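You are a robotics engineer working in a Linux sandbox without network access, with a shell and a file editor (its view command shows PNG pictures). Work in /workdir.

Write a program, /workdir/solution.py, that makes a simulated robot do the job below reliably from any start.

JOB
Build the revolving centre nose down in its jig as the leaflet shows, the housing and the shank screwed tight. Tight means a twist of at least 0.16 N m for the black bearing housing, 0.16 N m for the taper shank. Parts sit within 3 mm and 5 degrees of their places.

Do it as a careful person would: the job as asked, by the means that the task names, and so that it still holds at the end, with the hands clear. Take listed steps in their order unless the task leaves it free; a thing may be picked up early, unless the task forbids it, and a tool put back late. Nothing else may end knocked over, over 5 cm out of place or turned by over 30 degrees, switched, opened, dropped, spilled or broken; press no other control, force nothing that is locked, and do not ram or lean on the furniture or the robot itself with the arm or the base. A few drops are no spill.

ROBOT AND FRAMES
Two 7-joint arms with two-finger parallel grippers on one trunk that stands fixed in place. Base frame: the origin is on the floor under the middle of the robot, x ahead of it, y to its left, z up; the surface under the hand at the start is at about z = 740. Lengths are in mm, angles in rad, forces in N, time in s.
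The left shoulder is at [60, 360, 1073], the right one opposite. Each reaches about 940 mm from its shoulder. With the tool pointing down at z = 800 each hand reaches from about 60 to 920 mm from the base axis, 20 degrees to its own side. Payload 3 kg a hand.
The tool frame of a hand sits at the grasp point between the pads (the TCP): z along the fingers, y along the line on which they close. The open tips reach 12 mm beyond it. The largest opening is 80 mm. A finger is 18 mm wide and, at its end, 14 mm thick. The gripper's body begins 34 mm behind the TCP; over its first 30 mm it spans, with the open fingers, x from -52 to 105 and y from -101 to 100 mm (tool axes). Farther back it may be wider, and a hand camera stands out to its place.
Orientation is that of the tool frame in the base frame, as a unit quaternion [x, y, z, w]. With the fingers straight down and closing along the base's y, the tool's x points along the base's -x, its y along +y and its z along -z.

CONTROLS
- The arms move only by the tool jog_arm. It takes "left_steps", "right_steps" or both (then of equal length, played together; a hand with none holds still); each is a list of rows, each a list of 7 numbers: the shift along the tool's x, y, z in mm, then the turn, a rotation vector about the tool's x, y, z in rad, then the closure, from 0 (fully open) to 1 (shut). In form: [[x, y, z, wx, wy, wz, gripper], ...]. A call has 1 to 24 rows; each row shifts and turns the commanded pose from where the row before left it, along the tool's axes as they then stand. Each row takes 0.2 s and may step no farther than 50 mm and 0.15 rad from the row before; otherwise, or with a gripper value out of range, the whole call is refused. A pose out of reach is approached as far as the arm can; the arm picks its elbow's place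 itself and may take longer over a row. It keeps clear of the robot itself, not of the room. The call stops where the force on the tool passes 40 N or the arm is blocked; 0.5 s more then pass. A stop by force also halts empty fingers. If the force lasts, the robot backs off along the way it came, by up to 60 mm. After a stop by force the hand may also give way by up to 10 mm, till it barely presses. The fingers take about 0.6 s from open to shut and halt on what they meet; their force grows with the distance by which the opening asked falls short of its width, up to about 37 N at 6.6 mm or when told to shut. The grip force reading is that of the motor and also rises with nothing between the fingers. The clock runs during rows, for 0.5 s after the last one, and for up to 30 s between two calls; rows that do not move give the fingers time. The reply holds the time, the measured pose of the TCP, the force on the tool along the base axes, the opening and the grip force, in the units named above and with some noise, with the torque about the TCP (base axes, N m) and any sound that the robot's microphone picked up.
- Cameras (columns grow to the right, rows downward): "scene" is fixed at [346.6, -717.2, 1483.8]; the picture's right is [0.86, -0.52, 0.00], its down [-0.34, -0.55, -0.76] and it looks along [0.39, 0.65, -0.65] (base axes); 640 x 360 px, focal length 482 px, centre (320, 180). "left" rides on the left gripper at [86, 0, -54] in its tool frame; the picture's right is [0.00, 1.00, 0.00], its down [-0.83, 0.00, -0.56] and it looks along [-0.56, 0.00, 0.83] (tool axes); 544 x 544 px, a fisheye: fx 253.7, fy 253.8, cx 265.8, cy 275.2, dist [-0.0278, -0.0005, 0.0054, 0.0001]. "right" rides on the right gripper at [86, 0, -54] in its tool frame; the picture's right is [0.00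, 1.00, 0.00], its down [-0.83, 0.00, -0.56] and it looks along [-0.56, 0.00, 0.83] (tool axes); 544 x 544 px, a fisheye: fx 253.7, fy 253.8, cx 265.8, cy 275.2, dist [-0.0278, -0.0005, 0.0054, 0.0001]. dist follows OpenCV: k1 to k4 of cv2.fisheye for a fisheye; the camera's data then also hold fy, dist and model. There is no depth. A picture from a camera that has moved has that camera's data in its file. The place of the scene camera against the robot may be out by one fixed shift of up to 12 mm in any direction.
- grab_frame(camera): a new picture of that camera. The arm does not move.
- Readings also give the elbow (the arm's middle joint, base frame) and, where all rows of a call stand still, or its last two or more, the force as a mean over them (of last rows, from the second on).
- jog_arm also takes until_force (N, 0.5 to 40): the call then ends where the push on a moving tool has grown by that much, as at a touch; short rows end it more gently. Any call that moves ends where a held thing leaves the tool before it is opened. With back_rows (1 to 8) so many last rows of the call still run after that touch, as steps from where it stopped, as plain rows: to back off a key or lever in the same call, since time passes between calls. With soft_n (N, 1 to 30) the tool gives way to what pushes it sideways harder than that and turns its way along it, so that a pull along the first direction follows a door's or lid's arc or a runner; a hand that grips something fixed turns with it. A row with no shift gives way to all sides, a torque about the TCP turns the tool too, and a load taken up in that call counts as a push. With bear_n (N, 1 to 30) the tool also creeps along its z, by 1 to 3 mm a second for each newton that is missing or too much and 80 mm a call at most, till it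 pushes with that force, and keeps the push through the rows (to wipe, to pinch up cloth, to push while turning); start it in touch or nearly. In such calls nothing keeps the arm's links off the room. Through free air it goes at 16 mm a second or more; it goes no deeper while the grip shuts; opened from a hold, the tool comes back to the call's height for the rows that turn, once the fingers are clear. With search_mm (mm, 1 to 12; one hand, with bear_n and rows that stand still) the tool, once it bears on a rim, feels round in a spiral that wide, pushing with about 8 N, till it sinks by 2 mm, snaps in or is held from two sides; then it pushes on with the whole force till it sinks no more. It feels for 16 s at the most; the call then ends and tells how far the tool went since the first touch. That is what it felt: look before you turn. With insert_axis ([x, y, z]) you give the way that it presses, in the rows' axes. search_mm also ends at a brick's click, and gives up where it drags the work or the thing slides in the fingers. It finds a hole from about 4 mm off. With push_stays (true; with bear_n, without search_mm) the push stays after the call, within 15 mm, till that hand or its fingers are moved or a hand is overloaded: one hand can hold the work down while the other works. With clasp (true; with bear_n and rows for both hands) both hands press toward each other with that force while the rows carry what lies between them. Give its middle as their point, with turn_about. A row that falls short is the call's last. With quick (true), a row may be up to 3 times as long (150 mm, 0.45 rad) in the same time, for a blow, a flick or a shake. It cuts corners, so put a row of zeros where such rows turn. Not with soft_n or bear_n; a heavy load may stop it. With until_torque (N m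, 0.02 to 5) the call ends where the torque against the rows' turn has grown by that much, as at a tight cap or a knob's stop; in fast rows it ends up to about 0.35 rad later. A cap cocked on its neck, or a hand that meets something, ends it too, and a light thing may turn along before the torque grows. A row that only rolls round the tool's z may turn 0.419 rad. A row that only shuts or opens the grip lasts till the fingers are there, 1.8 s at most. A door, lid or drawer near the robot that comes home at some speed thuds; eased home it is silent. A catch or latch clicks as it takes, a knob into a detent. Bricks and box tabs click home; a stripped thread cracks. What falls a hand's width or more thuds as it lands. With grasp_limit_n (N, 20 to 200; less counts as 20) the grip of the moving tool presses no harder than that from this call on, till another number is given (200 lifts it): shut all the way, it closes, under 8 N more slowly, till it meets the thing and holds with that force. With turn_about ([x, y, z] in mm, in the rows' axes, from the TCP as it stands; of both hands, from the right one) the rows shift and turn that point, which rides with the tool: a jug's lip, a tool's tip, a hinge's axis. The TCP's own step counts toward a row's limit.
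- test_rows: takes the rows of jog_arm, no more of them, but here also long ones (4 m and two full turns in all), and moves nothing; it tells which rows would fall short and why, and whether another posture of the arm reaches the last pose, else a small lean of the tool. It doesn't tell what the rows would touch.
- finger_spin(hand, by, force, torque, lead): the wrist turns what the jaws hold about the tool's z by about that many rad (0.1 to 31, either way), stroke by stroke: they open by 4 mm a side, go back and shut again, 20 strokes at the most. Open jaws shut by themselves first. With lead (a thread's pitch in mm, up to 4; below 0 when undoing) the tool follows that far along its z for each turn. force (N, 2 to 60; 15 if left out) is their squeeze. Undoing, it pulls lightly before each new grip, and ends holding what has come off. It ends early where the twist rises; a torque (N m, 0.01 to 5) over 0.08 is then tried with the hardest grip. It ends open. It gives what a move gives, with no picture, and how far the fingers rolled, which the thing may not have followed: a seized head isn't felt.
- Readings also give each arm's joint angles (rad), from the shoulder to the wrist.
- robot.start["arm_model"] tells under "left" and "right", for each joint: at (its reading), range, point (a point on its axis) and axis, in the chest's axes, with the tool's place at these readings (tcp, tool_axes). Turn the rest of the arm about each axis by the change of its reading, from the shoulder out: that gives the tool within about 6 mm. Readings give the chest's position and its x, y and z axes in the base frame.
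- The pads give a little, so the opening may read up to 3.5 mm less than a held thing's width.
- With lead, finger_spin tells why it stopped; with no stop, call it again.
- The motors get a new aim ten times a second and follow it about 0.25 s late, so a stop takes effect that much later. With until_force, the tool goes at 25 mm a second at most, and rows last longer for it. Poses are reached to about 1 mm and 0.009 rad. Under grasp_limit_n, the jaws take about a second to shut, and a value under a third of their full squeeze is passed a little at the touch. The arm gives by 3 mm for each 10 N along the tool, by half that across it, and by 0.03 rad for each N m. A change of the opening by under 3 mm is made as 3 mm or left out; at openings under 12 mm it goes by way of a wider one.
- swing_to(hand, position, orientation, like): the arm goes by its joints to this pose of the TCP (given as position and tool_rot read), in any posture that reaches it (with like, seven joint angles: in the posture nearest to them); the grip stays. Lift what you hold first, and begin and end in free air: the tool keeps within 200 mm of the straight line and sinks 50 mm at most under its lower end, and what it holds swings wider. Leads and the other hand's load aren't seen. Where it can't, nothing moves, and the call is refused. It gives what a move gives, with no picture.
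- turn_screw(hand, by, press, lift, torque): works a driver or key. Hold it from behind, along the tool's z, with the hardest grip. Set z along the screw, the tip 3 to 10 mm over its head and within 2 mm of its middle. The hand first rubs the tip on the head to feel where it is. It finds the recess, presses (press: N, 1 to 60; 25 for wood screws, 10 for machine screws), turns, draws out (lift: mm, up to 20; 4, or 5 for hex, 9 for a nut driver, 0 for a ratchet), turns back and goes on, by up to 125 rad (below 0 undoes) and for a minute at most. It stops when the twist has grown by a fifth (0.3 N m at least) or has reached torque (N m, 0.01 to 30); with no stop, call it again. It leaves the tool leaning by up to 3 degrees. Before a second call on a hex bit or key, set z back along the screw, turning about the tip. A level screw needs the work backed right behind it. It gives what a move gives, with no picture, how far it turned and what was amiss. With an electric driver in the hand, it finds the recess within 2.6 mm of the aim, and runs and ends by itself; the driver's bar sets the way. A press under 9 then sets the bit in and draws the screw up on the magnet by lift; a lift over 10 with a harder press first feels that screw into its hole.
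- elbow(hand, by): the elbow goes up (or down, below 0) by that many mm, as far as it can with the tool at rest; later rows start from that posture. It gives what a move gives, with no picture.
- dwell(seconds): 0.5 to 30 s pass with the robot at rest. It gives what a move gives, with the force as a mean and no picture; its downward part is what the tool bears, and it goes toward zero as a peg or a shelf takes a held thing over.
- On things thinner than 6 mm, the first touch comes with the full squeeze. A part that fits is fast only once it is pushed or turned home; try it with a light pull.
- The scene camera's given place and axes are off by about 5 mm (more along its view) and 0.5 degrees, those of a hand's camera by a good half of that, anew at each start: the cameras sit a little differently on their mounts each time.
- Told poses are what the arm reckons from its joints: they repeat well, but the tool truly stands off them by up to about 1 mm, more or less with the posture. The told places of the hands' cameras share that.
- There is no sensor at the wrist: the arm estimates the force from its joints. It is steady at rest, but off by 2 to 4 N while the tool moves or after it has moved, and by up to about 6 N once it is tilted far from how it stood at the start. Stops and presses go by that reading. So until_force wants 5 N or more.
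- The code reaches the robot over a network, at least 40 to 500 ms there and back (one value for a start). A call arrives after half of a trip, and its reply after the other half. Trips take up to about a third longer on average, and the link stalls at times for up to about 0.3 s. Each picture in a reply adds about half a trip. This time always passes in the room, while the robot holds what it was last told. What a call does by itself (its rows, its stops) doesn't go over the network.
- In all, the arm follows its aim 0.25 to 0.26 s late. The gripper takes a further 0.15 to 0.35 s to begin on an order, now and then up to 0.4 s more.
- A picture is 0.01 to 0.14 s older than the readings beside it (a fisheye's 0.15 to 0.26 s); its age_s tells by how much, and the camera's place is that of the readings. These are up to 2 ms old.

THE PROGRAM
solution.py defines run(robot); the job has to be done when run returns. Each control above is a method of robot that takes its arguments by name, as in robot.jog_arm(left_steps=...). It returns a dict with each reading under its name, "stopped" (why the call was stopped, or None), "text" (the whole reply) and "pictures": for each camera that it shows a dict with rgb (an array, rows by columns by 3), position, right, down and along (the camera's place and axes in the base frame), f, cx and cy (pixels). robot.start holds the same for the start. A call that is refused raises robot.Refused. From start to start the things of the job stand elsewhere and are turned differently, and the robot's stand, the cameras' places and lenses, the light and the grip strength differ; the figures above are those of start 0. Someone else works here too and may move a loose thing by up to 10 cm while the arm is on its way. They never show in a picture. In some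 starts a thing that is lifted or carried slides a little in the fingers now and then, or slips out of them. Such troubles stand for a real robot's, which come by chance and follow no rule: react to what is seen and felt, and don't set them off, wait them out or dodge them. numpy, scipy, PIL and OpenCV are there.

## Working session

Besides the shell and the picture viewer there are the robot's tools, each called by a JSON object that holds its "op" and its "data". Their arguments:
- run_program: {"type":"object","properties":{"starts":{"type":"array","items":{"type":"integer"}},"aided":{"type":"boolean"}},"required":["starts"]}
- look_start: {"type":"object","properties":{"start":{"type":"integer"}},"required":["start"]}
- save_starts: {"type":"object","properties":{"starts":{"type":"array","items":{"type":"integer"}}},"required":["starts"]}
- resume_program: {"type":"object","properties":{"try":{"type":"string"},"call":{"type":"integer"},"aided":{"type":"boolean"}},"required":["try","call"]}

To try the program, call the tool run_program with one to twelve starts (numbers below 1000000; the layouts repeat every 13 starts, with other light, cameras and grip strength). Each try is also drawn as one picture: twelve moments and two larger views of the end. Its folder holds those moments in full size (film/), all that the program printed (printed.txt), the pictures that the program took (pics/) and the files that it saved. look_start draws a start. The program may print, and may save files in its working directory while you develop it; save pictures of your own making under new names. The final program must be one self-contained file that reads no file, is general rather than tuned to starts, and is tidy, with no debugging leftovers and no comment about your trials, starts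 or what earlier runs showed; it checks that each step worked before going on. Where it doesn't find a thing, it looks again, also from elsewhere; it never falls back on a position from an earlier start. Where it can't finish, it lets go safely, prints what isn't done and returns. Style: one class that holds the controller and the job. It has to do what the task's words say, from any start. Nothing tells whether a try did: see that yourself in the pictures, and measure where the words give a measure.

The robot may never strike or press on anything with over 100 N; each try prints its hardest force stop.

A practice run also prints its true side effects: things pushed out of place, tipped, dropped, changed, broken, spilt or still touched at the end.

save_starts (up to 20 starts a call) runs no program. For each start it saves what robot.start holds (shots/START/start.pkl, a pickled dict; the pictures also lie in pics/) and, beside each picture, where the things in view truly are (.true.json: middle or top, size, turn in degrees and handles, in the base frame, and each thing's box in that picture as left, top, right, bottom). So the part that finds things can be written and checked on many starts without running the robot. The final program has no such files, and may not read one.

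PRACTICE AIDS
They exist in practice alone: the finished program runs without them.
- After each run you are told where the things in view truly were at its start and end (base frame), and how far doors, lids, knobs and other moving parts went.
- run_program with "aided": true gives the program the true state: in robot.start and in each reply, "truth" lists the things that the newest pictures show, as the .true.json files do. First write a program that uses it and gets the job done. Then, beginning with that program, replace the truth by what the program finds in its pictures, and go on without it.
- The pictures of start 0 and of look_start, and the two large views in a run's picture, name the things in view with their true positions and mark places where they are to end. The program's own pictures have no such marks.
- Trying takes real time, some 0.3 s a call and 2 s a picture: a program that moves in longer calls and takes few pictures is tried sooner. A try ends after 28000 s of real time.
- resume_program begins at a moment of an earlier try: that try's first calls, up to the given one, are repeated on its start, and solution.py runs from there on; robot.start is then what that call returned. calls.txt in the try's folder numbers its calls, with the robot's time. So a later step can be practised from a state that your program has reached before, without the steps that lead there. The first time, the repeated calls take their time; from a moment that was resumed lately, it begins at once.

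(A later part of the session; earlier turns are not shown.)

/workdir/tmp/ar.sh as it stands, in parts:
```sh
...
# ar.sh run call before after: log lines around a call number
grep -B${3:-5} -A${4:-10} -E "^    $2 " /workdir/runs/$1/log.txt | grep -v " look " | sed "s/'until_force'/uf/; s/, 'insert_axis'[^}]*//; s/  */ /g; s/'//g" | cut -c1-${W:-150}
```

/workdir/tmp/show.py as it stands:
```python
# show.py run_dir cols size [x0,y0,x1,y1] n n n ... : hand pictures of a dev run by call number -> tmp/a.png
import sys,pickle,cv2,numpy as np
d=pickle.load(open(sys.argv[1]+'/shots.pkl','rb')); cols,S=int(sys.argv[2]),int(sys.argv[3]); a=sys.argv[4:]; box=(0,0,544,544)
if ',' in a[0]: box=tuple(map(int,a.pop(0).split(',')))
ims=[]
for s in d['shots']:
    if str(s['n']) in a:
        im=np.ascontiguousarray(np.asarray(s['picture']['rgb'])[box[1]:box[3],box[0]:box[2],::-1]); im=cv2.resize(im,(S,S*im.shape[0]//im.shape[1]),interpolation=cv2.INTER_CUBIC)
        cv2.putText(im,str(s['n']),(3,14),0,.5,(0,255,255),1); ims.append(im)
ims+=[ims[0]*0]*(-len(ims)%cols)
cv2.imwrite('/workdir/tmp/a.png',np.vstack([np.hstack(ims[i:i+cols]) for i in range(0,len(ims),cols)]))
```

{"op": "run_program", "data": {"starts": [100,103,104,108,109,110], "aided": true}}

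```text
start 100: the program ran to its end; ended at 1032 s after 318 calls; force stops 0; side effects: none; picture: runs/027_start100/film.png
truly, at the start (base frame, mm): bronze nose ring middle [633.0, 77.0, 751.0], turned -28.0 degrees; pointed spindle middle [876.0, -353.0, 756.0], turned -153.0 degrees; large ball bearing middle [837.0, -55.0, 745.0], turned -65.0 degrees; bronze spacer middle [714.0, 359.0, 745.0], turned 121.0 degrees; black thrust washer middle [805.0, 290.0, 762.0], turned -90.0 degrees; ball cage middle [803.0, 219.0, 762.0], turned -88.0 degrees; black thrust washer middle [805.0, 150.0, 762.0], turned -90.0 degrees; small ball bearing middle [633.0, -64.0, 744.0], turned 117.0 degrees; black bearing housing middle [791.0, -140.0, 764.0], turned 89.0 degrees; taper shank middle [602.0, -241.0, 751.0], turned 46.0 degrees
truly, at the end (base frame, mm): bronze nose ring middle [770.0, -10.0, 787.0], turned -92.0 degrees; pointed spindle middle [770.0, -10.0, 799.0], turned -174.0 degrees; large ball bearing middle [770.0, -10.0, 807.0], turned -111.0 degrees; bronze spacer middle [770.0, -10.0, 818.0], turned 107.0 degrees; black thrust washer middle [770.0, -10.0, 834.0], turned -100.0 degrees; ball cage middle [770.0, -10.0, 829.0], turned -92.0 degrees; black thrust washer middle [770.0, -10.0, 825.0], turned -94.0 degrees; small ball bearing middle [770.0, -10.0, 840.0], turned 118.0 degrees; black bearing housing middle [770.0, -10.0, 826.0], turned -54.0 degrees; taper shank middle [770.0, -10.0, 894.0], turned -68.0 degrees
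the centre is built; the housing and the shank are tight
done 10 calls 318 real 1445s

start 103: the program ran to its end; ended at 966 s after 401 calls; force stops 0; side effects: none; picture: runs/027_start103/film.png
truly, at the start (base frame, mm): bronze nose ring middle [635.0, 145.0, 751.0], turned 71.0 degrees; pointed spindle middle [635.0, -337.0, 756.0], turned 120.0 degrees; large ball bearing middle [710.0, -70.0, 745.0], turned 113.0 degrees; bronze spacer middle [748.0, 127.0, 745.0], turned -136.0 degrees; black thrust washer middle [805.0, 90.0, 762.0], turned -90.0 degrees; ball cage middle [805.0, 20.0, 762.0], turned -90.0 degrees; black thrust washer middle [805.0, -50.0, 762.0], turned -90.0 degrees; small ball bearing middle [828.0, -130.0, 744.0], turned -100.0 degrees; black bearing housing middle [936.0, -214.0, 764.0], turned 122.0 degrees; taper shank middle [802.0, -344.0, 751.0], turned 16.0 degrees
truly, at the end (base frame, mm): bronze nose ring middle [770.0, -211.0, 787.0], turned 88.0 degrees; black bearing housing middle [770.0, -211.0, 826.0], turned -35.0 degrees; taper shank middle [770.0, -211.0, 894.0], turned 130.0 degrees
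[152 d5] the cage is not in its place
[239 d8] the housing did not come up with the hand
[319 d9] the shank did not come up with the hand
the centre is built; the housing and the shank are tight
done 10 calls 401 real 1310s

start 104: the program ran to its end; ended at 963 s after 347 calls; force stops 0; side effects: none; picture: runs/027_start104/film.png
truly, at the start (base frame, mm): bronze nose ring middle [605.0, 270.0, 751.0], turned -101.0 degrees; pointed spindle middle [860.0, -156.0, 756.0], turned -170.0 degrees; large ball bearing middle [852.0, -56.0, 745.0], turned 168.0 degrees; bronze spacer middle [738.0, 92.0, 745.0], turned 121.0 degrees; black thrust washer middle [805.0, 190.0, 762.0], turned -90.0 degrees; ball cage middle [811.0, 94.0, 750.0], turned -86.0 degrees; black thrust washer middle [805.0, 50.0, 762.0], turned -90.0 degrees; small ball bearing middle [840.0, 291.0, 744.0], turned -153.0 degrees; black bearing housing middle [778.0, -275.0, 764.0], turned -147.0 degrees; taper shank middle [840.0, -412.0, 751.0], turned 62.0 degrees; leaflet middle [1046.0, -234.0, 873.0], turned -72.0 degrees
truly, at the end (base frame, mm): bronze nose ring middle [770.0, -111.0, 787.0], turned -91.0 degrees; pointed spindle middle [770.0, -111.0, 799.0], turned 6.0 degrees; large ball bearing middle [770.0, -111.0, 807.0], turned 121.0 degrees; black thrust washer middle [770.0, -110.0, 834.0], turned -147.0 degrees; ball cage middle [770.0, -111.0, 829.0], turned -62.0 degrees; black thrust washer middle [770.0, -111.0, 825.0], turned -116.0 degrees; small ball bearing middle [770.0, -111.0, 840.0], turned 143.0 degrees; black bearing housing middle [770.0, -111.0, 826.0], turned -64.0 degrees; taper shank middle [770.0, -111.0, 894.0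], turned -81.0 degrees
the centre is built; the housing and the shank are tight
done 10 calls 347 real 1332s

start 108: the program ran to its end; ended at 861 s after 320 calls; force stops 0; side effects: none; picture: runs/027_start108/film.png
truly, at the start (base frame, mm): bronze nose ring middle [739.0, -255.0, 751.0], turned 164.0 degrees; pointed spindle middle [708.0, -209.0, 756.0], turned 79.0 degrees; large ball bearing middle [827.0, -242.0, 745.0], turned -158.0 degrees; bronze spacer middle [724.0, 104.0, 745.0], turned 1.0 degrees; black thrust washer middle [805.0, 190.0, 762.0], turned -90.0 degrees; ball cage middle [805.0, 120.0, 762.0], turned -90.0 degrees; black thrust washer middle [805.0, 50.0, 762.0], turned -90.0 degrees; small ball bearing middle [894.0, -178.0, 744.0], turned -30.0 degrees; black bearing housing middle [641.0, 3.0, 764.0], turned 111.0 degrees; taper shank middle [708.0, -511.0, 751.0], turned -167.0 degrees
truly, at the end (base frame, mm): bronze nose ring middle [770.0, -110.0, 787.0], turned 89.0 degrees; pointed spindle middle [770.0, -110.0, 799.0], turned -136.0 degrees; large ball bearing middle [770.0, -110.0, 807.0], turned -141.0 degrees; black thrust washer middle [770.0, -110.0, 834.0], turned -148.0 degrees; ball cage middle [770.0, -110.0, 829.0], turned -138.0 degrees; black thrust washer middle [770.0, -110.0, 825.0], turned -112.0 degrees; small ball bearing middle [770.0, -110.0, 840.0], turned -66.0 degrees; black bearing housing middle [770.0, -110.0, 826.0], turned -99.0 degrees; taper shank middle [770.0, -110.0, 894.0], turned -86.0 degrees
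the centre is built; the housing and the shank are tight
done 10 calls 320 real 1199s

start 109: the program ran to its end; ended at 956 s after 344 calls; force stops 1, the hardest at 40 N; side effects: none; picture: runs/027_start109/film.png
truly, at the start (base frame, mm): bronze nose ring middle [625.0, -64.0, 751.0], turned 101.0 degrees; pointed spindle middle [829.0, -251.0, 756.0], turned 127.0 degrees; large ball bearing middle [639.0, 39.0, 745.0], turned 12.0 degrees; bronze spacer middle [666.0, -240.0, 745.0], turned -23.0 degrees; black thrust washer middle [805.0, 140.0, 762.0], turned -90.0 degrees; ball cage middle [809.0, 89.0, 757.0], turned -93.0 degrees; black thrust washer middle [805.0, 0.0, 762.0], turned -90.0 degrees; small ball bearing middle [790.0, 235.0, 744.0], turned -151.0 degrees; black bearing housing middle [873.0, -19.0, 764.0], turned -43.0 degrees; taper shank middle [656.0, -417.0, 751.0], turned 70.0 degrees
truly, at the end (base frame, mm): bronze nose ring middle [770.0, -160.0, 787.0], turned 89.0 degrees; pointed spindle middle [770.0, -160.0, 799.0], turned 173.0 degrees; large ball bearing middle [770.0, -160.0, 807.0], turned -11.0 degrees; bronze spacer middle [770.0, -160.0, 818.0], turned -26.0 degrees; black thrust washer middle [770.0, -160.0, 834.0], turned -134.0 degrees; ball cage middle [770.0, -160.0, 829.0], turned 175.0 degrees; black thrust washer middle [770.0, -160.0, 825.0], turned -152.0 degrees; small ball bearing middle [770.0, -160.0, 840.0], turned 114.0 degrees; black bearing housing middle [770.0, -160.0, 826.0], turned 10.0 degrees; taper shank middle [770.0, -160.0, 894.0], turned -81.0 degrees
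the centre is built; the housing and the shank are tight
done 10 calls 344 real 1203s

start 110: the program ran to its end; ended at 1153 s after 384 calls; force stops 0; side effects: none; picture: runs/027_start110/film.png
truly, at the start (base frame, mm): bronze nose ring middle [615.0, 76.0, 751.0], turned 88.0 degrees; pointed spindle middle [707.0, -249.0, 756.0], turned 62.0 degrees; large ball bearing middle [731.0, 103.0, 745.0], turned 2.0 degrees; bronze spacer middle [881.0, -145.0, 745.0], turned 103.0 degrees; black thrust washer middle [805.0, 140.0, 762.0], turned -90.0 degrees; ball cage middle [805.0, 50.0, 757.0], turned -84.0 degrees; black thrust washer middle [805.0, 0.0, 762.0], turned -90.0 degrees; small ball bearing middle [637.0, -115.0, 744.0], turned -28.0 degrees; black bearing housing middle [595.0, -223.0, 764.0], turned -108.0 degrees; taper shank middle [810.0, -308.0, 751.0], turned 117.0 degrees
truly, at the end (base frame, mm): bronze nose ring middle [770.0, -161.0, 787.0], turned 88.0 degrees; pointed spindle middle [770.0, -161.0, 799.0], turned -152.0 degrees; large ball bearing middle [770.0, -161.0, 807.0], turned -41.0 degrees; bronze spacer middle [770.0, -161.0, 818.0], turned 68.0 degrees; black thrust washer middle [770.0, -160.0, 834.0], turned -112.0 degrees; ball cage middle [770.0, -160.0, 829.0], turned -37.0 degrees; black thrust washer middle [770.0, -161.0, 825.0], turned -135.0 degrees; small ball bearing middle [770.0, -160.0, 841.0], turned -30.0 degrees; black bearing housing middle [770.0, -161.0, 826.0], turned 158.0 degrees; taper shank middle [770.0, -161.0, 894.0], turned -106.0 degrees
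[233 d8] the housing is not in its place
the centre is built; the housing and the shank are tight
done 10 calls 384 real 1623s
```

```bash
cd /workdir && awk '/^    19[0-9] /{f=1} f{print} /^    236 /{exit}' runs/027_start110/log.txt | sed "s/'until_force'/uf/; s/, 'insert_axis'[^}]*//; s/  */ /g; s/'//g" | cut -c1-220
```

```text
 190 R 4 t471 [589.7, -237.6, 809.1] 52d F [1.3, -3.5, 2.8] gap 48.8 0.1 
 191 R 10 {uf: 8} t474 [589.7, -237.0, 762.4] 52d F [1.3, -1.9, 2.0] gap 48.8 0.1 
 192 R 2 t476 [589.8, -237.3, 762.4] 52d F [1.1, -2.0, 1.8] gap 40.0 25.2 
 193 R 4 t478 [589.3, -237.2, 806.9] 52d F [-0.2, -1.7, -4.8] gap 40.0 24.6 
 > put
 194 R 24 t484 [675.4, -295.9, 818.5] 45d F [-0.1, -0.6, -3.1] gap 40.0 24.7 
 195 R 3 t485 [678.8, -298.1, 817.9] 45d F [0.4, -1.4, -3.6] gap 40.0 25.3 
 > lower
 > aim
 196 look right
 <expect [ 678.41 -296.61 804. ]
 fit#30 housing [ 678.41 -296.6 803. ] d [ 0. 0.01 -1.01] tilt 0.2 score 0.56 true [679.0, -298.0, 802.0] tilt 1 yaw -80.0
 fit#31 housing [ 678.4 -296.42 802.88] d [ 0.77 -4.48 -1.02] tilt 0.2 score 0.56 true [679.0, -298.0, 802.0] tilt 1 yaw -80.0
 197 R 2 t488 [678.3, -297.2, 810.6] 45d F [1.0, -1.4, -2.8] gap 40.0 25.1 
 198 R 9 {uf: 7} t490 [678.3, -297.0, 791.1] 45d F [0.4, -1.5, -1.5] gap 40.0 25.1 STOP row 8: TOUCH 
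 > let_go
 199 R 2 t492 [678.5, -296.8, 791.2] 45d F [-0.3, -0.5, 2.5] gap 48.8 0.2 
 200 R 4 t494 [677.5, -296.7, 835.6] 45d F [0.1, -1.9, 0.6] gap 48.8 0.1 
 < put False
## state200 done=8
 > inspect
 201 R 13 t498 [724.3, -242.7, 836.8] 0d F [-0.3, -0.9, 1.5] gap 48.8 0.0 
 202 look right
 203 R 6 t501 [677.6, -296.3, 835.4] 0d F [1.4, -0.5, 1.0] gap 48.8 0.0 
 204 look right
 fit#32 housing [ 678.53 -296.74 775.5 ] d [ 0.53 -0.74 11.7 ] tilt 0.0 score 0.77 true [679.0, -297.0, 775.0] tilt 0 yaw -78.0
 fit#33 housing [ 678.78 -296.7 775.03] d [ 0.25 0.05 -0.47] tilt 0.0 score 0.79 true [679.0, -297.0, 775.0] tilt 0 yaw -78.0
 plan 1.4s right 0>0 w40 cost 0.1 final True
 > pick
 206 R 4 t506 [679.3, -297.0, 835.6] 0d F [0.2, 0.2, -0.9] gap 48.8 0.0 
 207 R 10 {uf: 8} t508 [678.6, -296.1, 791.4] 0d F [1.2, 0.0, 2.5] gap 48.8 0.1 
 208 R 2 t511 [678.4, -296.3, 791.3] 0d F [0.0, -0.4, 2.6] gap 39.6 25.5 
 209 R 4 t513 [677.2, -296.4, 835.1] 0d F [-0.2, 0.4, -4.0] gap 39.6 25.0 
 > put
 210 R 12 t516 [770.8, -161.6, 916.1] 1d F [-0.2, -0.7, -2.7] gap 39.2 24.7 
 > lower
 > aim
 211 look right
 <expect [ 770.82 -160.99 900.27]
 fit#34 housing [ 771.81 -159.99 899.77] d [ 0.99 1.01 -0.5 ] tilt 0.6 score 0.17 true [761.0, -179.0, 877.0] tilt 35 yaw -62.0
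 fit#35 housing [ 771.17 -161.07 886.83] d [ 0.08 0.08 -13.45] tilt 0.6 score 0.20 true [761.0, -179.0, 877.0] tilt 35 yaw -62.0
 fit#36 work [ 773.55 -164.52 793.8 ] d [ 3.51 -3.49 0. ] tilt 0.0 score 0.00 
 212 R 2 t518 [769.8, -161.0, 908.3] 1d F [0.0, -2.1, 0.6] gap 39.2 25.2 
 213 R 18 {uf: 7} t521 [770.5, -161.3, 886.5] 1d F [-2.3, -2.7, -1.6] gap 39.2 24.9 STOP row 7: TOUCH 
 214 R 14 {uf: 7} t523 [770.3, -161.3, 886.8] 1d F [0.5, -1.6, -1.4] gap 39.2 25.2 STOP row 3: TOUCH 
 215 R 15 {uf: 14} t525 [770.4, -160.3, 883.7] 1d F [-1.1, -1.2, -2.0] gap 39.6 25.1 STOP row 4: TOUCH 
 216 R 2 {bear_n: 9, search_mm: 4} t542 [774.3, -162.4, 878.0] 1d F [-1.0, -0.4, 4.3] gap 39.6 25.0 the right tool went since the first touch: [4.0, -1.8, -5.6]
 217 R 12 {uf: 7} t544 [774.0, -163.1, 877.8] 1d F [-1.0, -1.8, -0.9] gap 39.6 24.7 STOP row 2: TOUCH 
 218 R 14 {uf: 14} t546 [774.7, -163.4, 877.4] 1d F [-1.6, -2.3, 0.0] gap 39.6 25.0 STOP row 4: TOUCH 
 219 R 2 {bear_n: 9, search_mm: 4} t563 [778.0, -166.7, 872.8] 1d F [-1.1, -2.1, 3.3] gap 39.6 24.9 the right tool went since the first touch: [3.1, -3.6, -4.7]
 220 R 11 {uf: 7} t564 [777.9, -170.0, 871.7] 1d F [-1.5, -3.3, -0.6] gap 39.6 25.2 STOP row 3: TOUCH 
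 221 R 5 t566 [777.8, -167.3, 915.7] 1d F [-0.1, -0.2, -3.5] gap 39.6 25.3 
 > aim
 222 look right
 <expect [ 777.49 -167.11 899.15]
 fit#37 housing [ 776.99 -166.61 898.65] d [-0.5 0.5 -0.5] tilt 0.7 score 0.23 true [768.0, -186.0, 881.0] tilt 22 yaw -64.0
 fit#38 housing [ 776.98 -166.85 886.65] d [ 0.04 -0.03 -12.5 ] tilt 0.6 score 0.28 true [768.0, -186.0, 881.0] tilt 22 yaw -64.0
 fit#39 work [ 769.34 -156.95 793.8 ] d [-0.7 4.09 0. ] tilt 0.0 score 0.02 
 223 R 3 t569 [770.0, -160.4, 907.7] 0d F [0.2, -1.8, -1.8] gap 39.6 24.9 
 224 R 18 {uf: 7} t572 [770.7, -161.5, 881.6] 0d F [0.1, -3.9, -0.1] gap 39.6 25.2 STOP row 8: TOUCH 
 225 R 13 {uf: 7} t574 [770.5, -161.8, 876.7] 0d F [0.4, -3.5, -1.2] gap 39.6 24.8 STOP row 4: TOUCH 
 226 R 12 {uf: 7} t575 [770.4, -162.1, 876.7] 0d F [-1.4, -3.1, -0.1] gap 39.6 24.8 STOP row 3: TOUCH 
 227 R 13 {uf: 14} t577 [771.3, -161.8, 871.3] 0d F [-2.1, -5.5, 1.1] gap 39.2 25.2 STOP row 5: TOUCH 
 228 R 12 {uf: 14} t579 [770.7, -160.5, 867.5] 0d F [0.4, -0.2, 1.2] gap 0.0 19.1 STOP row 4: TOUCH 
 > let_go
 229 R 2 t581 [770.8, -160.2, 867.0] 0d F [1.1, -1.2, 1.0] gap 48.5 0.1 
 230 R 5 t583 [769.9, -160.4, 940.3] 0d F [-0.2, -0.5, -0.5] gap 48.5 0.1 
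 < put False
 > check_seat
 > press
 231 R 11 t586 [770.3, -160.9, 946.8] 0d F [0.7, -0.4, 2.3] gap 18.5 0.1 
 232 R 20 {uf: 12} t591 [770.3, -160.3, 861.9] 0d F [0.1, 0.1, 2.8] gap 18.5 0.1 
 233 R 5 t593 [769.1, -161.6, 946.8] 0d F [0.8, -0.8, 0.8] gap 18.5 0.1 
 < press -11.596935489038287
 !! trouble the housing is not in its place
 > recover
## state233 done=8
 > survey
 234 R 2 t596 [769.3, -161.6, 946.8] 0d F [0.8, -0.7, 0.7] gap 79.9 0.0 
 235 R 15 t600 [770.7, -550.4, 939.4] 0d F [1.4, -0.1, 2.6] gap 79.9 0.1 
 236 look right
```

```bash
cd /workdir && grep -n -E "trouble|grip changed|leads" runs/027_start*/log.txt | cut -c1-200; grep -n -B3 -A2 -E "STOP" runs/027_start109/log.txt | grep -v TOUCH | grep -E "STOP" | cut -c1-260 | head
```

```text
runs/027_start103/log.txt:258:  !! trouble the cage is not in its place
runs/027_start103/log.txt:400:  !! trouble the housing did not come up with the hand
runs/027_start103/log.txt:527:  !! trouble the shank did not come up with the hand
runs/027_start109/log.txt:45:  !! grip changed [ 0.03 -0.01  3.42] [0. 0. 0.]
runs/027_start110/log.txt:389:  !! trouble the housing is not in its place
runs/027_start110/log.txt:465:  !! grip changed [-1.66  0.    1.71] [ 0.   -6.16  0.  ]
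128:    78 R 18 {'until_force': 12} t168 [772.1, -159.8, 861.7] 0d F [1.5, -0.5, 1.6] gap 0.0 30.8 STOP row 16: the force on the tool passed its limit at 40 N (the readings are from after the stop)  
290:    174 L 2 {'bear_n': 9, 'search_mm': 4, 'insert_axis': [-0.5, 0.0, 0.87]} t359 [771.8, -162.1, 844.9] 30d F [0.5, -0.4, 0.3] gap 26.9 39.2 STOP row 2: it sank and bears again, or is held from two sides  the left tool went since the first touch: [-1.2, 0.
437:    262 R finger_spin {'by': 31, 'force': 20, 'torque': 0.6, 'lead': 1.5} t707 [770.7, -160.6, 845.3] 1d F [-0.7, -0.9, 0.1] gap 60.7 0.0 STOP the twist at the wrist rose to the torque asked for  fingers rolled: 7.103 / strokes: 5 / stopped: the twist at t
440:    265 R 11 {'until_torque': 0.4} t712 [770.5, -160.4, 845.2] 1d F [0.8, 0.7, 0.4] gap 39.8 38.6 STOP row 4: the torque grew by the amount asked Tz 0.25 
444:    269 R 10 {'until_torque': 0.4} t718 [770.4, -160.5, 845.2] 1d F [0.6, 0.0, 0.5] gap 39.8 38.8 STOP row 3: the torque grew by the amount asked Tz 0.19 
552:    329 R finger_spin {'by': 31, 'force': 20, 'torque': 0.45, 'lead': 1.5} t927 [770.3, -160.3, 924.2] 1d F [1.1, -1.0, 0.9] gap 32.2 0.1 STOP the twist at the wrist rose to the torque asked for  fingers rolled: 8.151 / strokes: 5 / stopped: the twist at t
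555:    332 R 11 {'until_torque': 0.24} t933 [770.3, -160.3, 924.6] 1d F [0.3, -2.4, -0.1] gap 20.2 39.2 STOP row 5: the torque grew by the amount asked Tz -0.16 
559:    336 R 10 {'until_torque': 0.24} t941 [769.9, -160.7, 924.7] 1d F [-0.1, -2.2, 0.8] gap 20.2 38.6 STOP row 9: the torque grew by the amount asked Tz 0.06 
```

```bash
cd /workdir && python3 tmp/show.py runs/027_start110 3 420 70,100,470,500 204 211 222; cat src/50_plan.py
```

```text
    # ------------------------------------------------------------------ planning

    @staticmethod
    def stands(pose):
        return pose[2, 2] > 0.7

    def floor_under(self, thing):
        """The height below which the fingertips must not go next to a thing."""
        lowest = self.apply(thing.pose, self.skins[thing.kind])[:, 2].min()
        return BENCH + 8 * (self.over_rack(self.middle(thing.kind, thing.pose), 4) and lowest > BENCH + 4)

    @staticmethod
    def way_out(tools):
        """The steepest way up along which the open fingers leave what is between them."""
        way = Z - tools[..., 2, 1, None] * tools[..., :3, 1]
        return way / norm(way, axis=-1, keepdims=True)

    def hovering(self, tool):
        return self.moved(tool, HOVER * self.way_out(tool))

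    @staticmethod
    def tool_turns(axes, *degrees):
        """The fingers-down attitude turned about these axes by every combination of these angles."""
        return Rotation.from_euler(axes, list(product(*degrees)), degrees=True).as_matrix() @ DOWN

    def grasps(self, thing):
        """All ways to take a thing: tool poses, widths between the fingers and costs."""
        kind, pose, short = thing.kind, thing.pose, self.length(thing.kind) < 30
        spins, leans = np.arange(0, 360, 10 if self.stands(pose) else 4), range(-180, 180, 5)
        turns = pose[:3, :3] @ self.tool_turns("ZY", spins, leans)
        families = []
        for height, width, cost, *sides in GRIPS[kind]:
            fitting = np.isin(spins.repeat(len(leans)) % 180, sides) if sides else slice(None)
            families.append((turns[fitting], height, 8 if short else 3, width, cost))
        if kind == "housing":
            across = pose[:3, :3] @ self.tool_turns("ZY", spins, [90])
            families += [(across @ self.turn(Z * side * np.pi / 2), 35.5, 21.5, 71, 1.5) for side in (-1, 1)]
        lowest = self.floor_under(thing) + np.clip(self.length(kind) / 4 - 1.7, -0.7, 1.5)
        tools, widths, costs = [], [], []
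        for axes, height, depth, width, cost in families:
            axes = axes[(axes[:, 2, 2] < -0.45) & (abs(axes[:, 2, 1]) < 0.62)]
            contact = np.outer(-np.clip(18 * axes[:, 2, 0], -5, 5) * short, X) + depth * Z
            family = np.tile(np.eye(4), (len(axes), 1, 1))
            family[:, :3, :3] = axes
            family[:, :3, 3] = self.apply(pose, height * Z) - np.einsum("nij,nj->ni", axes, contact)
            corners = self.hand_boxes(width + FINGER_ROOM)[:2, :, None] * axes[:, 2]
            sunk = lowest - corners.min(1).sum(2).min(0) - family[:, 2, 3]
            lift = np.maximum(sunk, 0) / self.way_out(family)[:, 2]
            family[:, :3, 3] += lift[:, None] * self.way_out(family)
            good = lift < (3.6 if short else 6)
            tools += list(family[good])
            widths += [width] * good.sum()
            costs += list((cost + 2 * abs(axes[:, 2, 1]) + 0.03 * lift)[good])
        return SimpleNamespace(tools=np.reshape(tools, (-1, 4, 4)), widths=np.array(widths), costs=np.array(costs),
                               clear={})

    def can_take(self, hand, thing, pick, width):
        """Whether the hand gets to a grasp and away again without touching anything."""
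        x, _, z = self.apply(inv(pick) @ thing.pose, self.skins[thing.kind]).T
        way = [self.moved(pick, up * self.way_out(pick)) for up in (0, 20, HOVER)]
        return not (((z < -32) & (abs(x) < 23)).any() or self.collides(
            hand, way, width + FINGER_ROOM, 1.5, thing, floor=self.floor_under(thing) + 0.3))

    @staticmethod
    def cheapest(costs):
        """The indices of all finite costs, the lowest first."""
        return zip(*np.unravel_index(np.argsort(costs, axis=None)[:np.isfinite(costs).sum()], costs.shape))

    def plans(self, thing, grasps, goal, drop=28.0, host=None):
        """Ways to carry a thing to a goal pose that it enters from drop mm above, the easiest first.

        The host is the thing that takes it there, if it isn't the bench. The goal's turn about its own axis is
        free, except for the flats of the nose ring in the jig.
        """
        final = host is self.host()
        keyed = final and thing.kind == "nose ring"
        goals = np.array([goal @ self.frame(axes=self.turn(Z * spin))
                          for spin in np.radians(np.arange(0, 360, 180 if keyed else 10))])
        picks, costs = grasps.tools, grasps.costs.copy()
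        if keyed:
            costs[grasps.widths != GRIPS["nose ring"][0][1]] = np.inf
        if final and thing.kind in THREADS:
            costs[picks[:, :3, 2] @ thing.pose[:3, 2] > -0.999] = np.inf
        places = goals[None] @ (inv(thing.pose) @ picks)[:, None]
        above = self.frame(drop * Z)
        # The camera sees a held ring best from above and a long part best from its side.
        sight = places[..., 2, 0] * (-1.0 if self.length(thing.kind) < 30 else 0.6)
        totals = np.array([(costs + self.strain(hand, picks))[:, None] + np.maximum(sight, 0)
                           + np.maximum(self.strain(hand, places), self.strain(hand, above @ places))
                           for hand in HANDS])
        tried = 0
        for h, i, j in self.cheapest(totals):
            hand, place, width = HANDS[h], places[i, j], grasps.widths[i]
            if (hand, i) not in grasps.clear:
                grasps.clear[hand, i] = self.can_take(hand, thing, picks[i], width)
            if grasps.clear[hand, i]:
                if not self.collides(hand, [self.frame(4 * Z) @ place, above @ place], width + FINGER_ROOM, 1.0, thing):
                    yield SimpleNamespace(hand=hand, pick=picks[i], place=place, goal=goals[j], width=width, drop=drop,
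                                          host=host, final=final, cost=totals[h, i, j])
                tried += 1
                if tried > 1500:
                    return

    def room_map(self, thing):
        """How far each cell of the map is from all other things."""
        taken = np.any([self.footprint(other, 0) for other in self.things if other is not thing], 0)
        return MAP_STEP * cv2.distanceTransform((~taken).astype(np.uint8), cv2.DIST_L2, 5)

    def free_spots(self, thing):
        """Clear places on the bench, away from its edge and in good reach, the best first."""
        room, wish = self.room_map(thing), (685, np.clip(thing.pose[1, 3], -300, -20), BENCH)
        merit = np.minimum(room, 90) - norm((MAP - wish) * (0.7, 0.2, 0), axis=-1)
        merit[(room < self.length(thing.kind) / 2 + 30) | (abs(MAP[..., 0] - 675) > 65)] = -np.inf
        for _ in range(6):
            peak = np.unravel_index(merit.argmax(), merit.shape)
            if np.isfinite(merit[peak]):
                yield MAP[peak]
            merit[norm(MAP - MAP[peak], axis=-1) < 70] = -np.inf

    def standing_up(self, thing, grasps):
        """Plans that stand the housing on the bench or the shank in the block, ready to be taken from above."""
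        if thing.kind == "housing":
            for spot in islice(self.free_spots(thing), 3):
                yield from self.plans(thing, grasps, self.frame((*spot[:2], BENCH)))
        for goal in self.block_poses(thing.kind):
            yield from self.plans(thing, grasps, goal, 10 + APPROACH, self.thing("block"))

    def onward(self, thing, grasps):
        """Plans that bring a part to its seat, or that first stand it up if it has to be screwed in."""
        if thing.kind in THREADS and not self.stands(thing.pose):
            return self.standing_up(thing, grasps)
        drop = self.length(self.host().kind) - SEATS[self.done] + APPROACH
        return self.plans(thing, grasps, self.seat(), drop, self.host())

    def relays(self, thing, grasps):
        """Plans that lay a part down on a clear place, turned so that it is easier to take on from there.

        A ring that can't be laid flat in one go is let down on one side of its rim, or else stood on edge.
        """
        kind, spots = thing.kind, list(self.free_spots(thing))
        if self.length(kind) < 30:
            attitudes = [(0, 0)] + [(tilt, skew) for tilt in (35, 93) for skew in (90, -90)
                                    if np.cos(np.radians(tilt + 30)) > thing.pose[2, 2]]
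        elif kind == "housing" and self.stands(thing.pose):
            attitudes = [(0, 0)]
        else:
            attitudes = [(RESTS[kind][0][0], skew) for skew in (-100, 100, -130, 130, -70, 70, 180, -35, 35, 0)]
        doubtful = []
        for (tilt, skew), spot in product(attitudes, spots):
            x, y, _ = self.arms[HANDS[0]].shoulder - spot
            goal = self.rest_pose(kind, spot, (tilt, 0), np.arctan2(y, x) + np.radians(skew))
            goal[2, 3] += BENCH - self.apply(goal, self.skins[kind])[:, 2].min()
            plans = list(islice(self.plans(thing, grasps, goal), 3))
            if plans and self.length(kind) > 30 and not self.leads_on(thing, goal):
                doubtful += plans
            else:
                yield from plans
        yield from doubtful

    def drags(self, thing):
        """Ways to draw a ring out of a tight spot by the corner of one finger in its bore: hand, pose and shift."""
        middle, relief = self.middle(thing.kind, thing.pose), self.relief(thing)
        mouth = middle + abs(thing.pose[2, 2]) * self.length(thing.kind) / 2 * Z
        leans = (-44, -30, -19, -10, 10, 19, 30, 44)
        turns = self.tool_turns("ZYX", range(0, 360, 10), leans, leans)
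        tools = np.array([self.frame(mouth + axes @ (np.sign(axes[2]) * FINGER_CORNER), axes) for axes in turns])
        costs = np.array([self.strain(hand, tools) - 10 * abs(turns[:, 2, :2]).min(1) for hand in HANDS])

        def clear(hand, tool, shifts):
            way = np.array([self.moved(tool, shift) for shift in shifts])
            return (self.strain(hand, way).max() < np.inf
                    and not self.collides(hand, way, OPEN, 1.5, thing, floor=mouth[2] + 3))

        starts = ((HANDS[h], tools[i]) for h, i in self.cheapest(costs))
        starts = list(islice((start for start in starts if clear(*start, (0 * Z, 20 * Z))), 60))
        shifts = np.array([far * self.turn(Z * yaw) @ X for far in (30, 60) for yaw in np.radians(range(0, 360, 15))])
        merits = (np.minimum(self.read_map(self.room_map(thing), middle + shifts[None])[0], 80)
                  - 0.4 * abs(middle[0] + shifts[:, 0] - 700))
        rim = self.apply(thing.pose, self.skins[thing.kind] * (0.8, 0.8, 1))
        for shift in shifts[np.argsort(-merits)]:
            stages = np.outer(np.linspace(0, 1, 7), shift)
            ground = self.read_map(relief, rim + stages[:, None]).max(1)
            if ground.max() < ground[0] + 1:
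                yield from ((*start, shift) for start in starts if clear(*start, stages))

    def leads_on(self, thing, pose):
        """Whether the next part could easily be taken on from this pose."""
        future, laid = copy(self), self.finding(thing.kind, pose)
        future.forget(thing)
        best = islice(future.onward(laid, future.grasps(laid)), 1)
        return thing.kind != ORDER[self.done] or any(plan.cost < EASY_LYING - 1.5 for plan in best)

    def moves(self, thing):
        """Plans for a part: straight on where that is easy, else by way of a better place on the bench."""
        grasps = self.grasps(thing)
        easy = (EASY_STANDING if self.stands(thing.pose) else EASY_LYING) + 5 * thing.relays
        yield from islice(takewhile(lambda plan: plan.cost < easy, self.onward(thing, grasps)), 300)
        yield from self.relays(thing, grasps)
        yield from islice(self.onward(thing, grasps), 300)

    def host(self):
        return self.thing("work") or self.thing("jig")

    def seat(self):
        """The pose in which the next part belongs."""
        return self.host().pose @ self.frame(SEATS[self.done] * Z)

    def add_to_work(self, thing):
        """Make the next part one with the assembly."""
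        seat = SEATS[self.done]
        solids = [{key: value if key == "flats" else [(h + seat, r) for h, r in value] for key, value in solid.items()}
                  for solid in SHAPES[ORDER[self.done]]]
        self.forget(thing)
        if not self.done:
            self.things.append(self.finding("work", self.host().pose))
        self.shapes = {**self.shapes, "work": (self.shapes["work"] if self.done else []) + solids}
        self.skins = {**self.skins, "work": self.skin("work")}
        self.done += 1

    def hemmed_in(self):
        """The parts that the growing assembly would keep the hand from."""
        future, parts = copy(self), []
        for kind in ORDER[self.done:]:
            thing = future.thing(kind)
            if thing and norm(self.middle(kind, thing.pose) - self.host().pose[:3, 3]) < 220:
                parts += [] if next(future.moves(thing), None) else [thing]
            future.add_to_work(thing)
            future.skins["work"] *= (1.3, 1.3, 1.06)
        return parts
```

View /workdir/tmp/a.png

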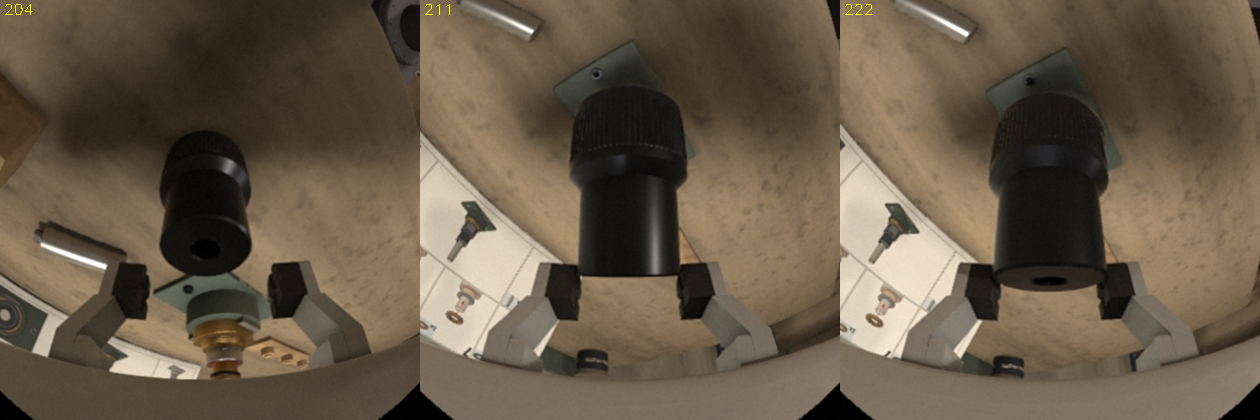

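```bash
cd /workdir && cat src/40_move.py | sed -n 60,225p; cat tmp/hold.py; cat tmp/holdcases.py
```

```text
        return np.where(fine, cost, np.inf)

    @staticmethod
    def hand_boxes(gap):
        """The hand in the tool frame: fingertips, fingers, body, side box, camera, stalk, flange, handle and cable."""
        g = gap / 2
        return np.array([[(-9.5, g, -7), (9.5, g + 14.5, 11.5)], [(-9.5, -g - 14.5, -7), (9.5, -g, 11.5)],
                         [(-11, g + 5, -34), (11, g + 27, -7)], [(-11, -g - 27, -34), (11, -g - 5, -7)],
                         [(-21, -101, -100), (21, 101, -34)], [(-52, -22, -100), (32, 22, -40)],
                         [(76, -12, -78), (106, 12, -47)], [(30, -6, -105), (90, 6, -64)],
                         [(-50, -50, -270), (50, 50, -100)], [(-36, -92, -155), (36, -50, -100)],
                         [(-21, 50, -125), (21, 101, -100)]])

    def collides(self, hand, tools, gap, margin, skip=None, load=None, floor=BENCH):
        """Whether the hand, or its load (points in the tool frame), meets the bench or a thing at any of the poses."""
        boxes = self.hand_boxes(gap) + np.array([-1, 1])[:, None] * (margin + BERTHS[self.cramped])[:, None, None]
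        body = boxes[4:]
        if load is not None:
            if any(self.apply(tool, load)[:, 2].min() < BENCH + margin for tool in tools):
                return True
            boxes = np.vstack([boxes, [[load.min(0) - margin, load.max(0) + margin]]])
        carried = [held.thing for held in self.held.values() if held]
        obstacles = [self.apply(thing.pose, self.skins[thing.kind]) for thing in self.things
                     if not any(thing is other for other in (skip, *carried))]
        obstacles = [points[points[:, 2] > floor] for points in obstacles if points[:, 2].max() > floor]
        arm = self.posture(hand, np.reshape(tools, (-1, 4, 4)))
        for tool, *knuckles in zip(tools, arm.wrist, arm.motor):
            underside = min(knuckle[2] for knuckle in knuckles) - WRIST_ROOM
            if min(underside, (body * tool[2, :3]).min(1).sum(1).min() + tool[2, 3]) < BENCH:
                return True
            for points in obstacles:
                if points[:, 2].max() > underside and norm(points[:, None] - knuckles, axis=2).min() < WRIST_ROOM:
                    return True
                points = self.unapply(tool, points)
                near = (boxes[:, 0] < points.max(0)).all(1) & (boxes[:, 1] > points.min(0)).all(1)
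                if any(((points > low) & (points < high)).all(1).any() for low, high in boxes[near]):
                    return True
        return False

    def between(self, hand, start, end, stride=35.0, turn=0.14):
        """Poses along a straight way, with the wrist rolling the way round that its range allows."""
        rolls = self.posture(hand, np.array([start, end])).roll
        lean = np.cross(start[:3, 2], end[:3, 2])
        lean *= np.arctan2(norm(lean), start[:3, 2] @ end[:3, 2]) / (norm(lean) + 1e-12)
        rest = (self.turn(lean) @ start[:3, :3]).T @ end[:3, 0]
        spin = np.arctan2(rest[1], rest[0])
        spin += 2 * np.pi * np.round((rolls[1] - rolls[0] - spin) / (2 * np.pi))
        shift = end[:3, 3] - start[:3, 3]
        count = int(max(norm(shift) / stride, np.hypot(1.3 * norm(lean), spin) / turn)) + 1
        return [self.moved(start @ self.frame(axes=self.turn(part * spin * Z)), part * shift, part * lean)
                for part in np.arange(1, count + 1) / count]

    def rows(self, hand, start, poses):
        steps = [inv(a) @ b for a, b in zip([start, *poses], poses)]
        return [[*step[:3, 3].tolist(), *Rotation.from_matrix(step[:3, :3]).as_rotvec().tolist(), self.closure[hand]]
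                for step in steps]

    def can_reach(self, hand, stops):
        """Whether the arm's joints let the tool go through these poses."""
        poses = [self.tool(hand)]
        for stop in stops:
            poses += self.between(hand, poses[-1], stop, 300, 1.0)
        reply = self.robot.test_rows(**{hand + "_steps": self.rows(hand, poses[0], poses[1:])})
        return "fall short" not in reply["text"]

    def commanded(self, hand):
        """About where the arm is told to be: where it is, and as much farther as a push on the tool holds it back."""
        force = np.array(self.state[hand + "_force"])
        return self.moved(self.tool(hand), -force / STIFFNESS * (norm(force) > 8))

    def follow(self, hand, poses, rest=0, **options):
        """Jog through the poses, then stand still for some rows. Returns why it was stopped, or None."""
        start = self.commanded(hand)
        poses = poses + (poses[-1:] or [start]) * rest
        rows = self.rows(hand, start, poses)
        for first in range(0, len(rows), 24):
            if first and self.miss(hand, poses[first - 1]) > 8:
                break
            stopped = self.call("jog_arm", **{hand + "_steps": rows[first:first + 24]}, **options)["stopped"]
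            if stopped:
                return stopped
        return None

    def miss(self, hand, goal):
        """How far the tool is from a pose, in millimetres; a turn counts as at a lever of 60 mm."""
        error = inv(self.tool(hand)) @ goal
        return max(norm(error[:3, 3]), 60 * Rotation.from_matrix(error[:3, :3]).magnitude())

    def go(self, hand, goal, stride=20.0, turn=0.14, rest=0, **options):
        return self.follow(hand, self.between(hand, self.commanded(hand), goal, stride, turn), rest, **options)

    def shift(self, hand, by, stride=15.0, **options):
        return self.go(hand, self.moved(self.tool(hand), by), stride, **options)

    def set_gap(self, hand, gap, wait=True):
        """Open or shut the fingers, at once or with the next move."""
        self.closure[hand] = float(np.clip(1 - gap / OPEN, 0, 1))
        if wait:
            self.follow(hand, [], rest=2)

    def route(self, hand, start, goal):
        """The lowest way between two poses that keeps the hand and its load clear of everything known, or None."""
        held = self.held[hand]
        load = self.apply(held.grip, self.skins[held.thing.kind]) if held else None
        gap, stride = max(self.gap(hand), OPEN * (1 - self.closure[hand])), 22 if held else 35
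        straight = np.array([start, *self.between(hand, start, goal, stride)])
        straight[1:-1, 2, 3] = (min if held else max)(start[2, 3], goal[2, 3])
        apart = abs(np.subtract.outer(range(len(straight)), range(len(straight))))
        for (margin, twist), retreat in product(((11, 2.0), (4, 2.0), (1, 3.2)), (0, 20, 50, 110, 190)):
            stops = straight.copy()
            stops[:, :2, 3] += retreat * self.unit(self.arms[hand].shoulder[:2] - stops[:, :2, 3])
            for stop in stops if retreat else stops[1:-1]:
                while self.collides(hand, [stop], gap, margin, load=load):
                    stop[2, 3] += 12
            stops[:, 2, 3] = (stops[:, 2, 3] - 25 * np.maximum(apart - 1, 0)).max(1)
            first, last = self.between(hand, start, stops[0], stride), self.between(hand, stops[-1], goal, stride)
            way = [pose for pose in (*first, *stops[1:], *last) if min(norm(pose - start), norm(pose - goal)) > 0.001]
            arm = self.posture(hand, np.array([start, *way, goal]))
            if (arm.slack.min() > min(0, arm.slack[0] - 2) and arm.twist.max() < max(twist, arm.twist[0] + 0.2)
                    and not self.collides(hand, way, gap, 1, load=load)):
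                return [*way, goal]
        return None

    def mind_elbow(self, hand):
        """Restore the arm's usual posture if its elbow has swung out or a joint has gone round the other way."""
        arm, angles = self.arms[hand], self.state[hand + "_joint angles"]
        wound_up = abs(angles[0]) > 1.9 and self.tool(hand)[2, 3] > BENCH + 190 and not self.held[hand]
        if angles[3] < arm.straight - 0.05 or wound_up:
            self.call("swing_to", hand=hand, position=self.state[hand + "_position"],
                      orientation=self.state[hand + "_tool_rot"], like=arm.elbow_up)
        elif abs(self.state[hand + "_elbow"][1]) > WIDEST_WRIST:
            self.call("elbow", hand=hand, by=100)

    def travel(self, hand, goal):
        """Bring the hand to a pose in free air, with the other one out of the way. It halts where it loses its load."""
        other = HANDS[hand == HANDS[0]]
        if self.miss(other, self.home(other)) > 30 and norm(goal - self.home(hand)) > 1:
            self.travel(other, self.home(other))
        for _ in range(4):
            way = self.route(hand, self.tool(hand), goal)
            if way is None:
                raise RuntimeError(f"no clear way for the {hand} hand")
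            stopped = self.follow(hand, way, rest=2)
            if self.has_lost_load(hand):
                return
            self.mind_elbow(hand)
            if stopped:
                raise RuntimeError(f"the {hand} hand was stopped on its way: {stopped}")
            if self.miss(hand, goal) <= 4:
                return
        raise RuntimeError(f"the {hand} hand fell short of its goal")

    def home(self, hand):
        shoulder = self.arms[hand].shoulder
        return self.frame((shoulder[0] + 580, 1.35 * shoulder[1], BENCH + 250), DOWN)

    def look(self, hand):
        return self.make_view(hand, self.robot.grab_frame(camera=hand)["pictures"][hand])

import sys,re,numpy as np,glob
np.set_printoptions(precision=1,suppress=True)
num=lambda s:np.array([float(x) for x in re.findall(r'-?\d+\.?\d*',s)])
from collections import Counter
n=Counter()
for r in sorted(sum((glob.glob(f'/workdir/runs/{p}_*') for p in sys.argv[1:]),[])):
    L=open(f'{r}/log.txt').read().splitlines()
    for i,l in enumerate(L):
        if '<expect' in l and 'true' in L[i+1]:
            e=num(l)[:3]; ms=[re.match(r'\s*fit#\d+ (.*?) \[(.*?)\] d .*? tilt (\S+) score (\S+) true \[(.*?)\] tilt (\d+)',L[i+k]) for k in (1,2)]
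            m=ms[0]; ch='grip changed' in L[i+3]; n[m[1]]+=1
            if ch or np.linalg.norm(num(m[5])-e)>2.5 or min(abs(int(m[6])-t) for t in (0,84,91,97))>2:
                print(r[14:],L[i-1].split()[0],m[1].ljust(9),'true-exp',num(m[5])-e,'t',m[6],'| fits',*[f'{num(k[2])-e} t{k[3]} {k[4]}' for k in ms if k],'CH' if ch else '')
print(n)
from shots import *
import re,glob,os
num=lambda s:np.array([float(x) for x in re.findall(r'-?\d+\.?\d*',s)])
R=sorted(sum((glob.glob(f'/workdir/runs/{p}_*') for p in ('016','017','018','019','020')),[]))
for r in R[int(sys.argv[1])::2]:
    L=open(f'{r}/log.txt').read().splitlines()
    d=pickle.load(open(f'{r}/shots.pkl','rb')); S={s['n']:s for s in d['shots']}
    st=pickle.load(open('/workdir/shots/1/start.pkl','rb')); v=CentreBuilder(SimpleNamespace(start=st)); v.mount,v.told_mount=d['mount'],d['told']
    def view(n):
        s=S[n]; v.state[s['hand']+'_finger_gap']=s['gap']; return v.make_view(s['hand'],s['picture'])
    last=None
    for i,l in enumerate(L):
        if re.match(r'\s+\d+ look',l): n=int(l.split()[0])
        if l.startswith(' > pick'): last=n
        if '<expect' in l and 'true' in L[i+1]:
            e=num(l)[:3]; m=re.match(r'\s*fit#\d+ (.*?) \[(.*?)\] d .*? tilt (\S+) score (\S+) true \[(.*?)\] tilt (\d+)',L[i+1]); kind=m[1]
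            w=view(n); p=view(last); up=v.way_out(p.tool)@p.tool[:3,:3]; y=w.tool[:3,1]
            if float(m[3])<20: ax=[Z]
            elif kind=='nose ring': continue
            else:
                t=np.radians(RESTS[kind][0][0]); ax=[Z*np.cos(t)+s*np.sin(t)*v.unit(np.cross(y,Z)) for s in (1,-1)]
            P=[]
            for a in ax:
                x=v.unit(y-a*(a@y)); P.append(v.frame(e-a*v.length(kind)/2,np.array([x,np.cross(a,x),a]).T))
            P=max(P,key=lambda T:v.agreement([w],kind,T,v.grid([X,Y,Z],2,1)).max())
            g=inv(w.tool)@P; v.held[w.hand]=h=SimpleNamespace(thing=v.finding(kind,P),grip=g,up=up)
            sc=[]; v.search=lambda *a,**k:(lambda r:(sc.append(r),r)[1])(CentreBuilder.search(v,*a,**k))
            v.check_hold(w); err=num(m[5])-e; Q=sc[1][0]
            real=np.linalg.norm(err)>2.5 or min(abs(int(m[6])-t) for t in (0,84,91,97))>2
            if sc[1][1]-sc[0][1]>0.05 or real:
                print(r[14:],n,kind,'true',err.round(1),m[6],'| fit',(v.middle(kind,Q)-e).round(1),round(np.degrees(np.arccos(min(1,Q[2,2])))),f'{sc[0][1]:.2f} {sc[1][1]-sc[0][1]:+.2f}','CH'*(h.grip is not g),'REAL'*bool(real),flush=True)
```

```bash
cd /workdir && grep -n "def search" -A34 src/20_cam.py | head -90; grep -n "def grid" -A8 src/*.py; grep -n "def likeness" -A22 src/20_cam.py; cat tmp/drop.py; ls runs | cut -c1-3 | sort | uniq -c | tr '\n' ' '; nproc
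```

```text
src/20_cam.py:115:    def grid(axes, reach, step):
src/20_cam.py-116-        """Shifts on a grid along the given axes."""
src/20_cam.py-117-        ticks = np.arange(-np.ceil(reach / step), np.ceil(reach / step) + 1) * step
src/20_cam.py-118-        return np.stack(np.meshgrid(*[ticks] * len(axes)), -1).reshape(-1, len(axes)) @ np.array(axes)
src/20_cam.py-119-
src/20_cam.py-120-    def calibrate(self, views):
src/20_cam.py-121-        """Correct a camera's mount by where it sees its own open finger pads."""
src/20_cam.py-122-        views = [SimpleNamespace(**{**vars(view), "tool": np.eye(4)}) for view in views]
src/20_cam.py-123-        shifts = self.grid([X, Y, Z], 9, 0.75)

# ---- practice only: let parts go on the way, to exercise the recovery
def script(v):
    rng=np.random.default_rng(int(abs(v.state['right_position'][0]*1000+v.state['left_position'][1]*10))+SEED); dropped=Counter(); put=Dev.put; follow=Dev.follow; v.armed=None
    def arm(s,thing,plan):
        if rng.random()<P_DROP.get(thing.kind,P_DROP['*']) and dropped[s.done]<1: dropped[s.done]+=1; s.armed=plan.hand
        return put(s,thing,plan)
    def faulty(s,hand,way,rest=0,**o):
        if s.armed!=hand or not s.held[hand]: return follow(s,hand,way,rest,**o)
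        s.armed=None; held=s.held[hand]
        k=int(rng.integers(0,max(1,len(way)-1))); way=(way+way[-1:]*9)[:k+4]
        rows=s.rows(hand,s.tool(hand),way)
        for r in rows[k:]: r[6]=float(max(0,1-(held.width+14)/80))
        while rows:
            n=len(rows)%24 or 24
            if s.call('jog_arm',**{hand+'_steps':rows[:n]})['stopped']: break
            rows=rows[n:]
        s.set_gap(hand,0)
        m=f'TEST DROP {held.thing.kind} at {s.tool(hand)[:3,3].round()}'; print(f'[{s.n} d{s.done}]',m); s.log('  !!',m)
        return 'test drop'
    Dev.put=arm; Dev.follow=faulty
    Dev.run(v)
SEED=0; P_DROP={'*':0.45}
      1 002       1 003       1 004      12 005       1 006       1 007       1 008       1 009       1 010       1 011       1 012       3 013       1 014       1 015       4 016       6 017       8 018       8 019       6 020       1 021       1 022       1 023       8 024       8 025      12 026       6 027 2
```

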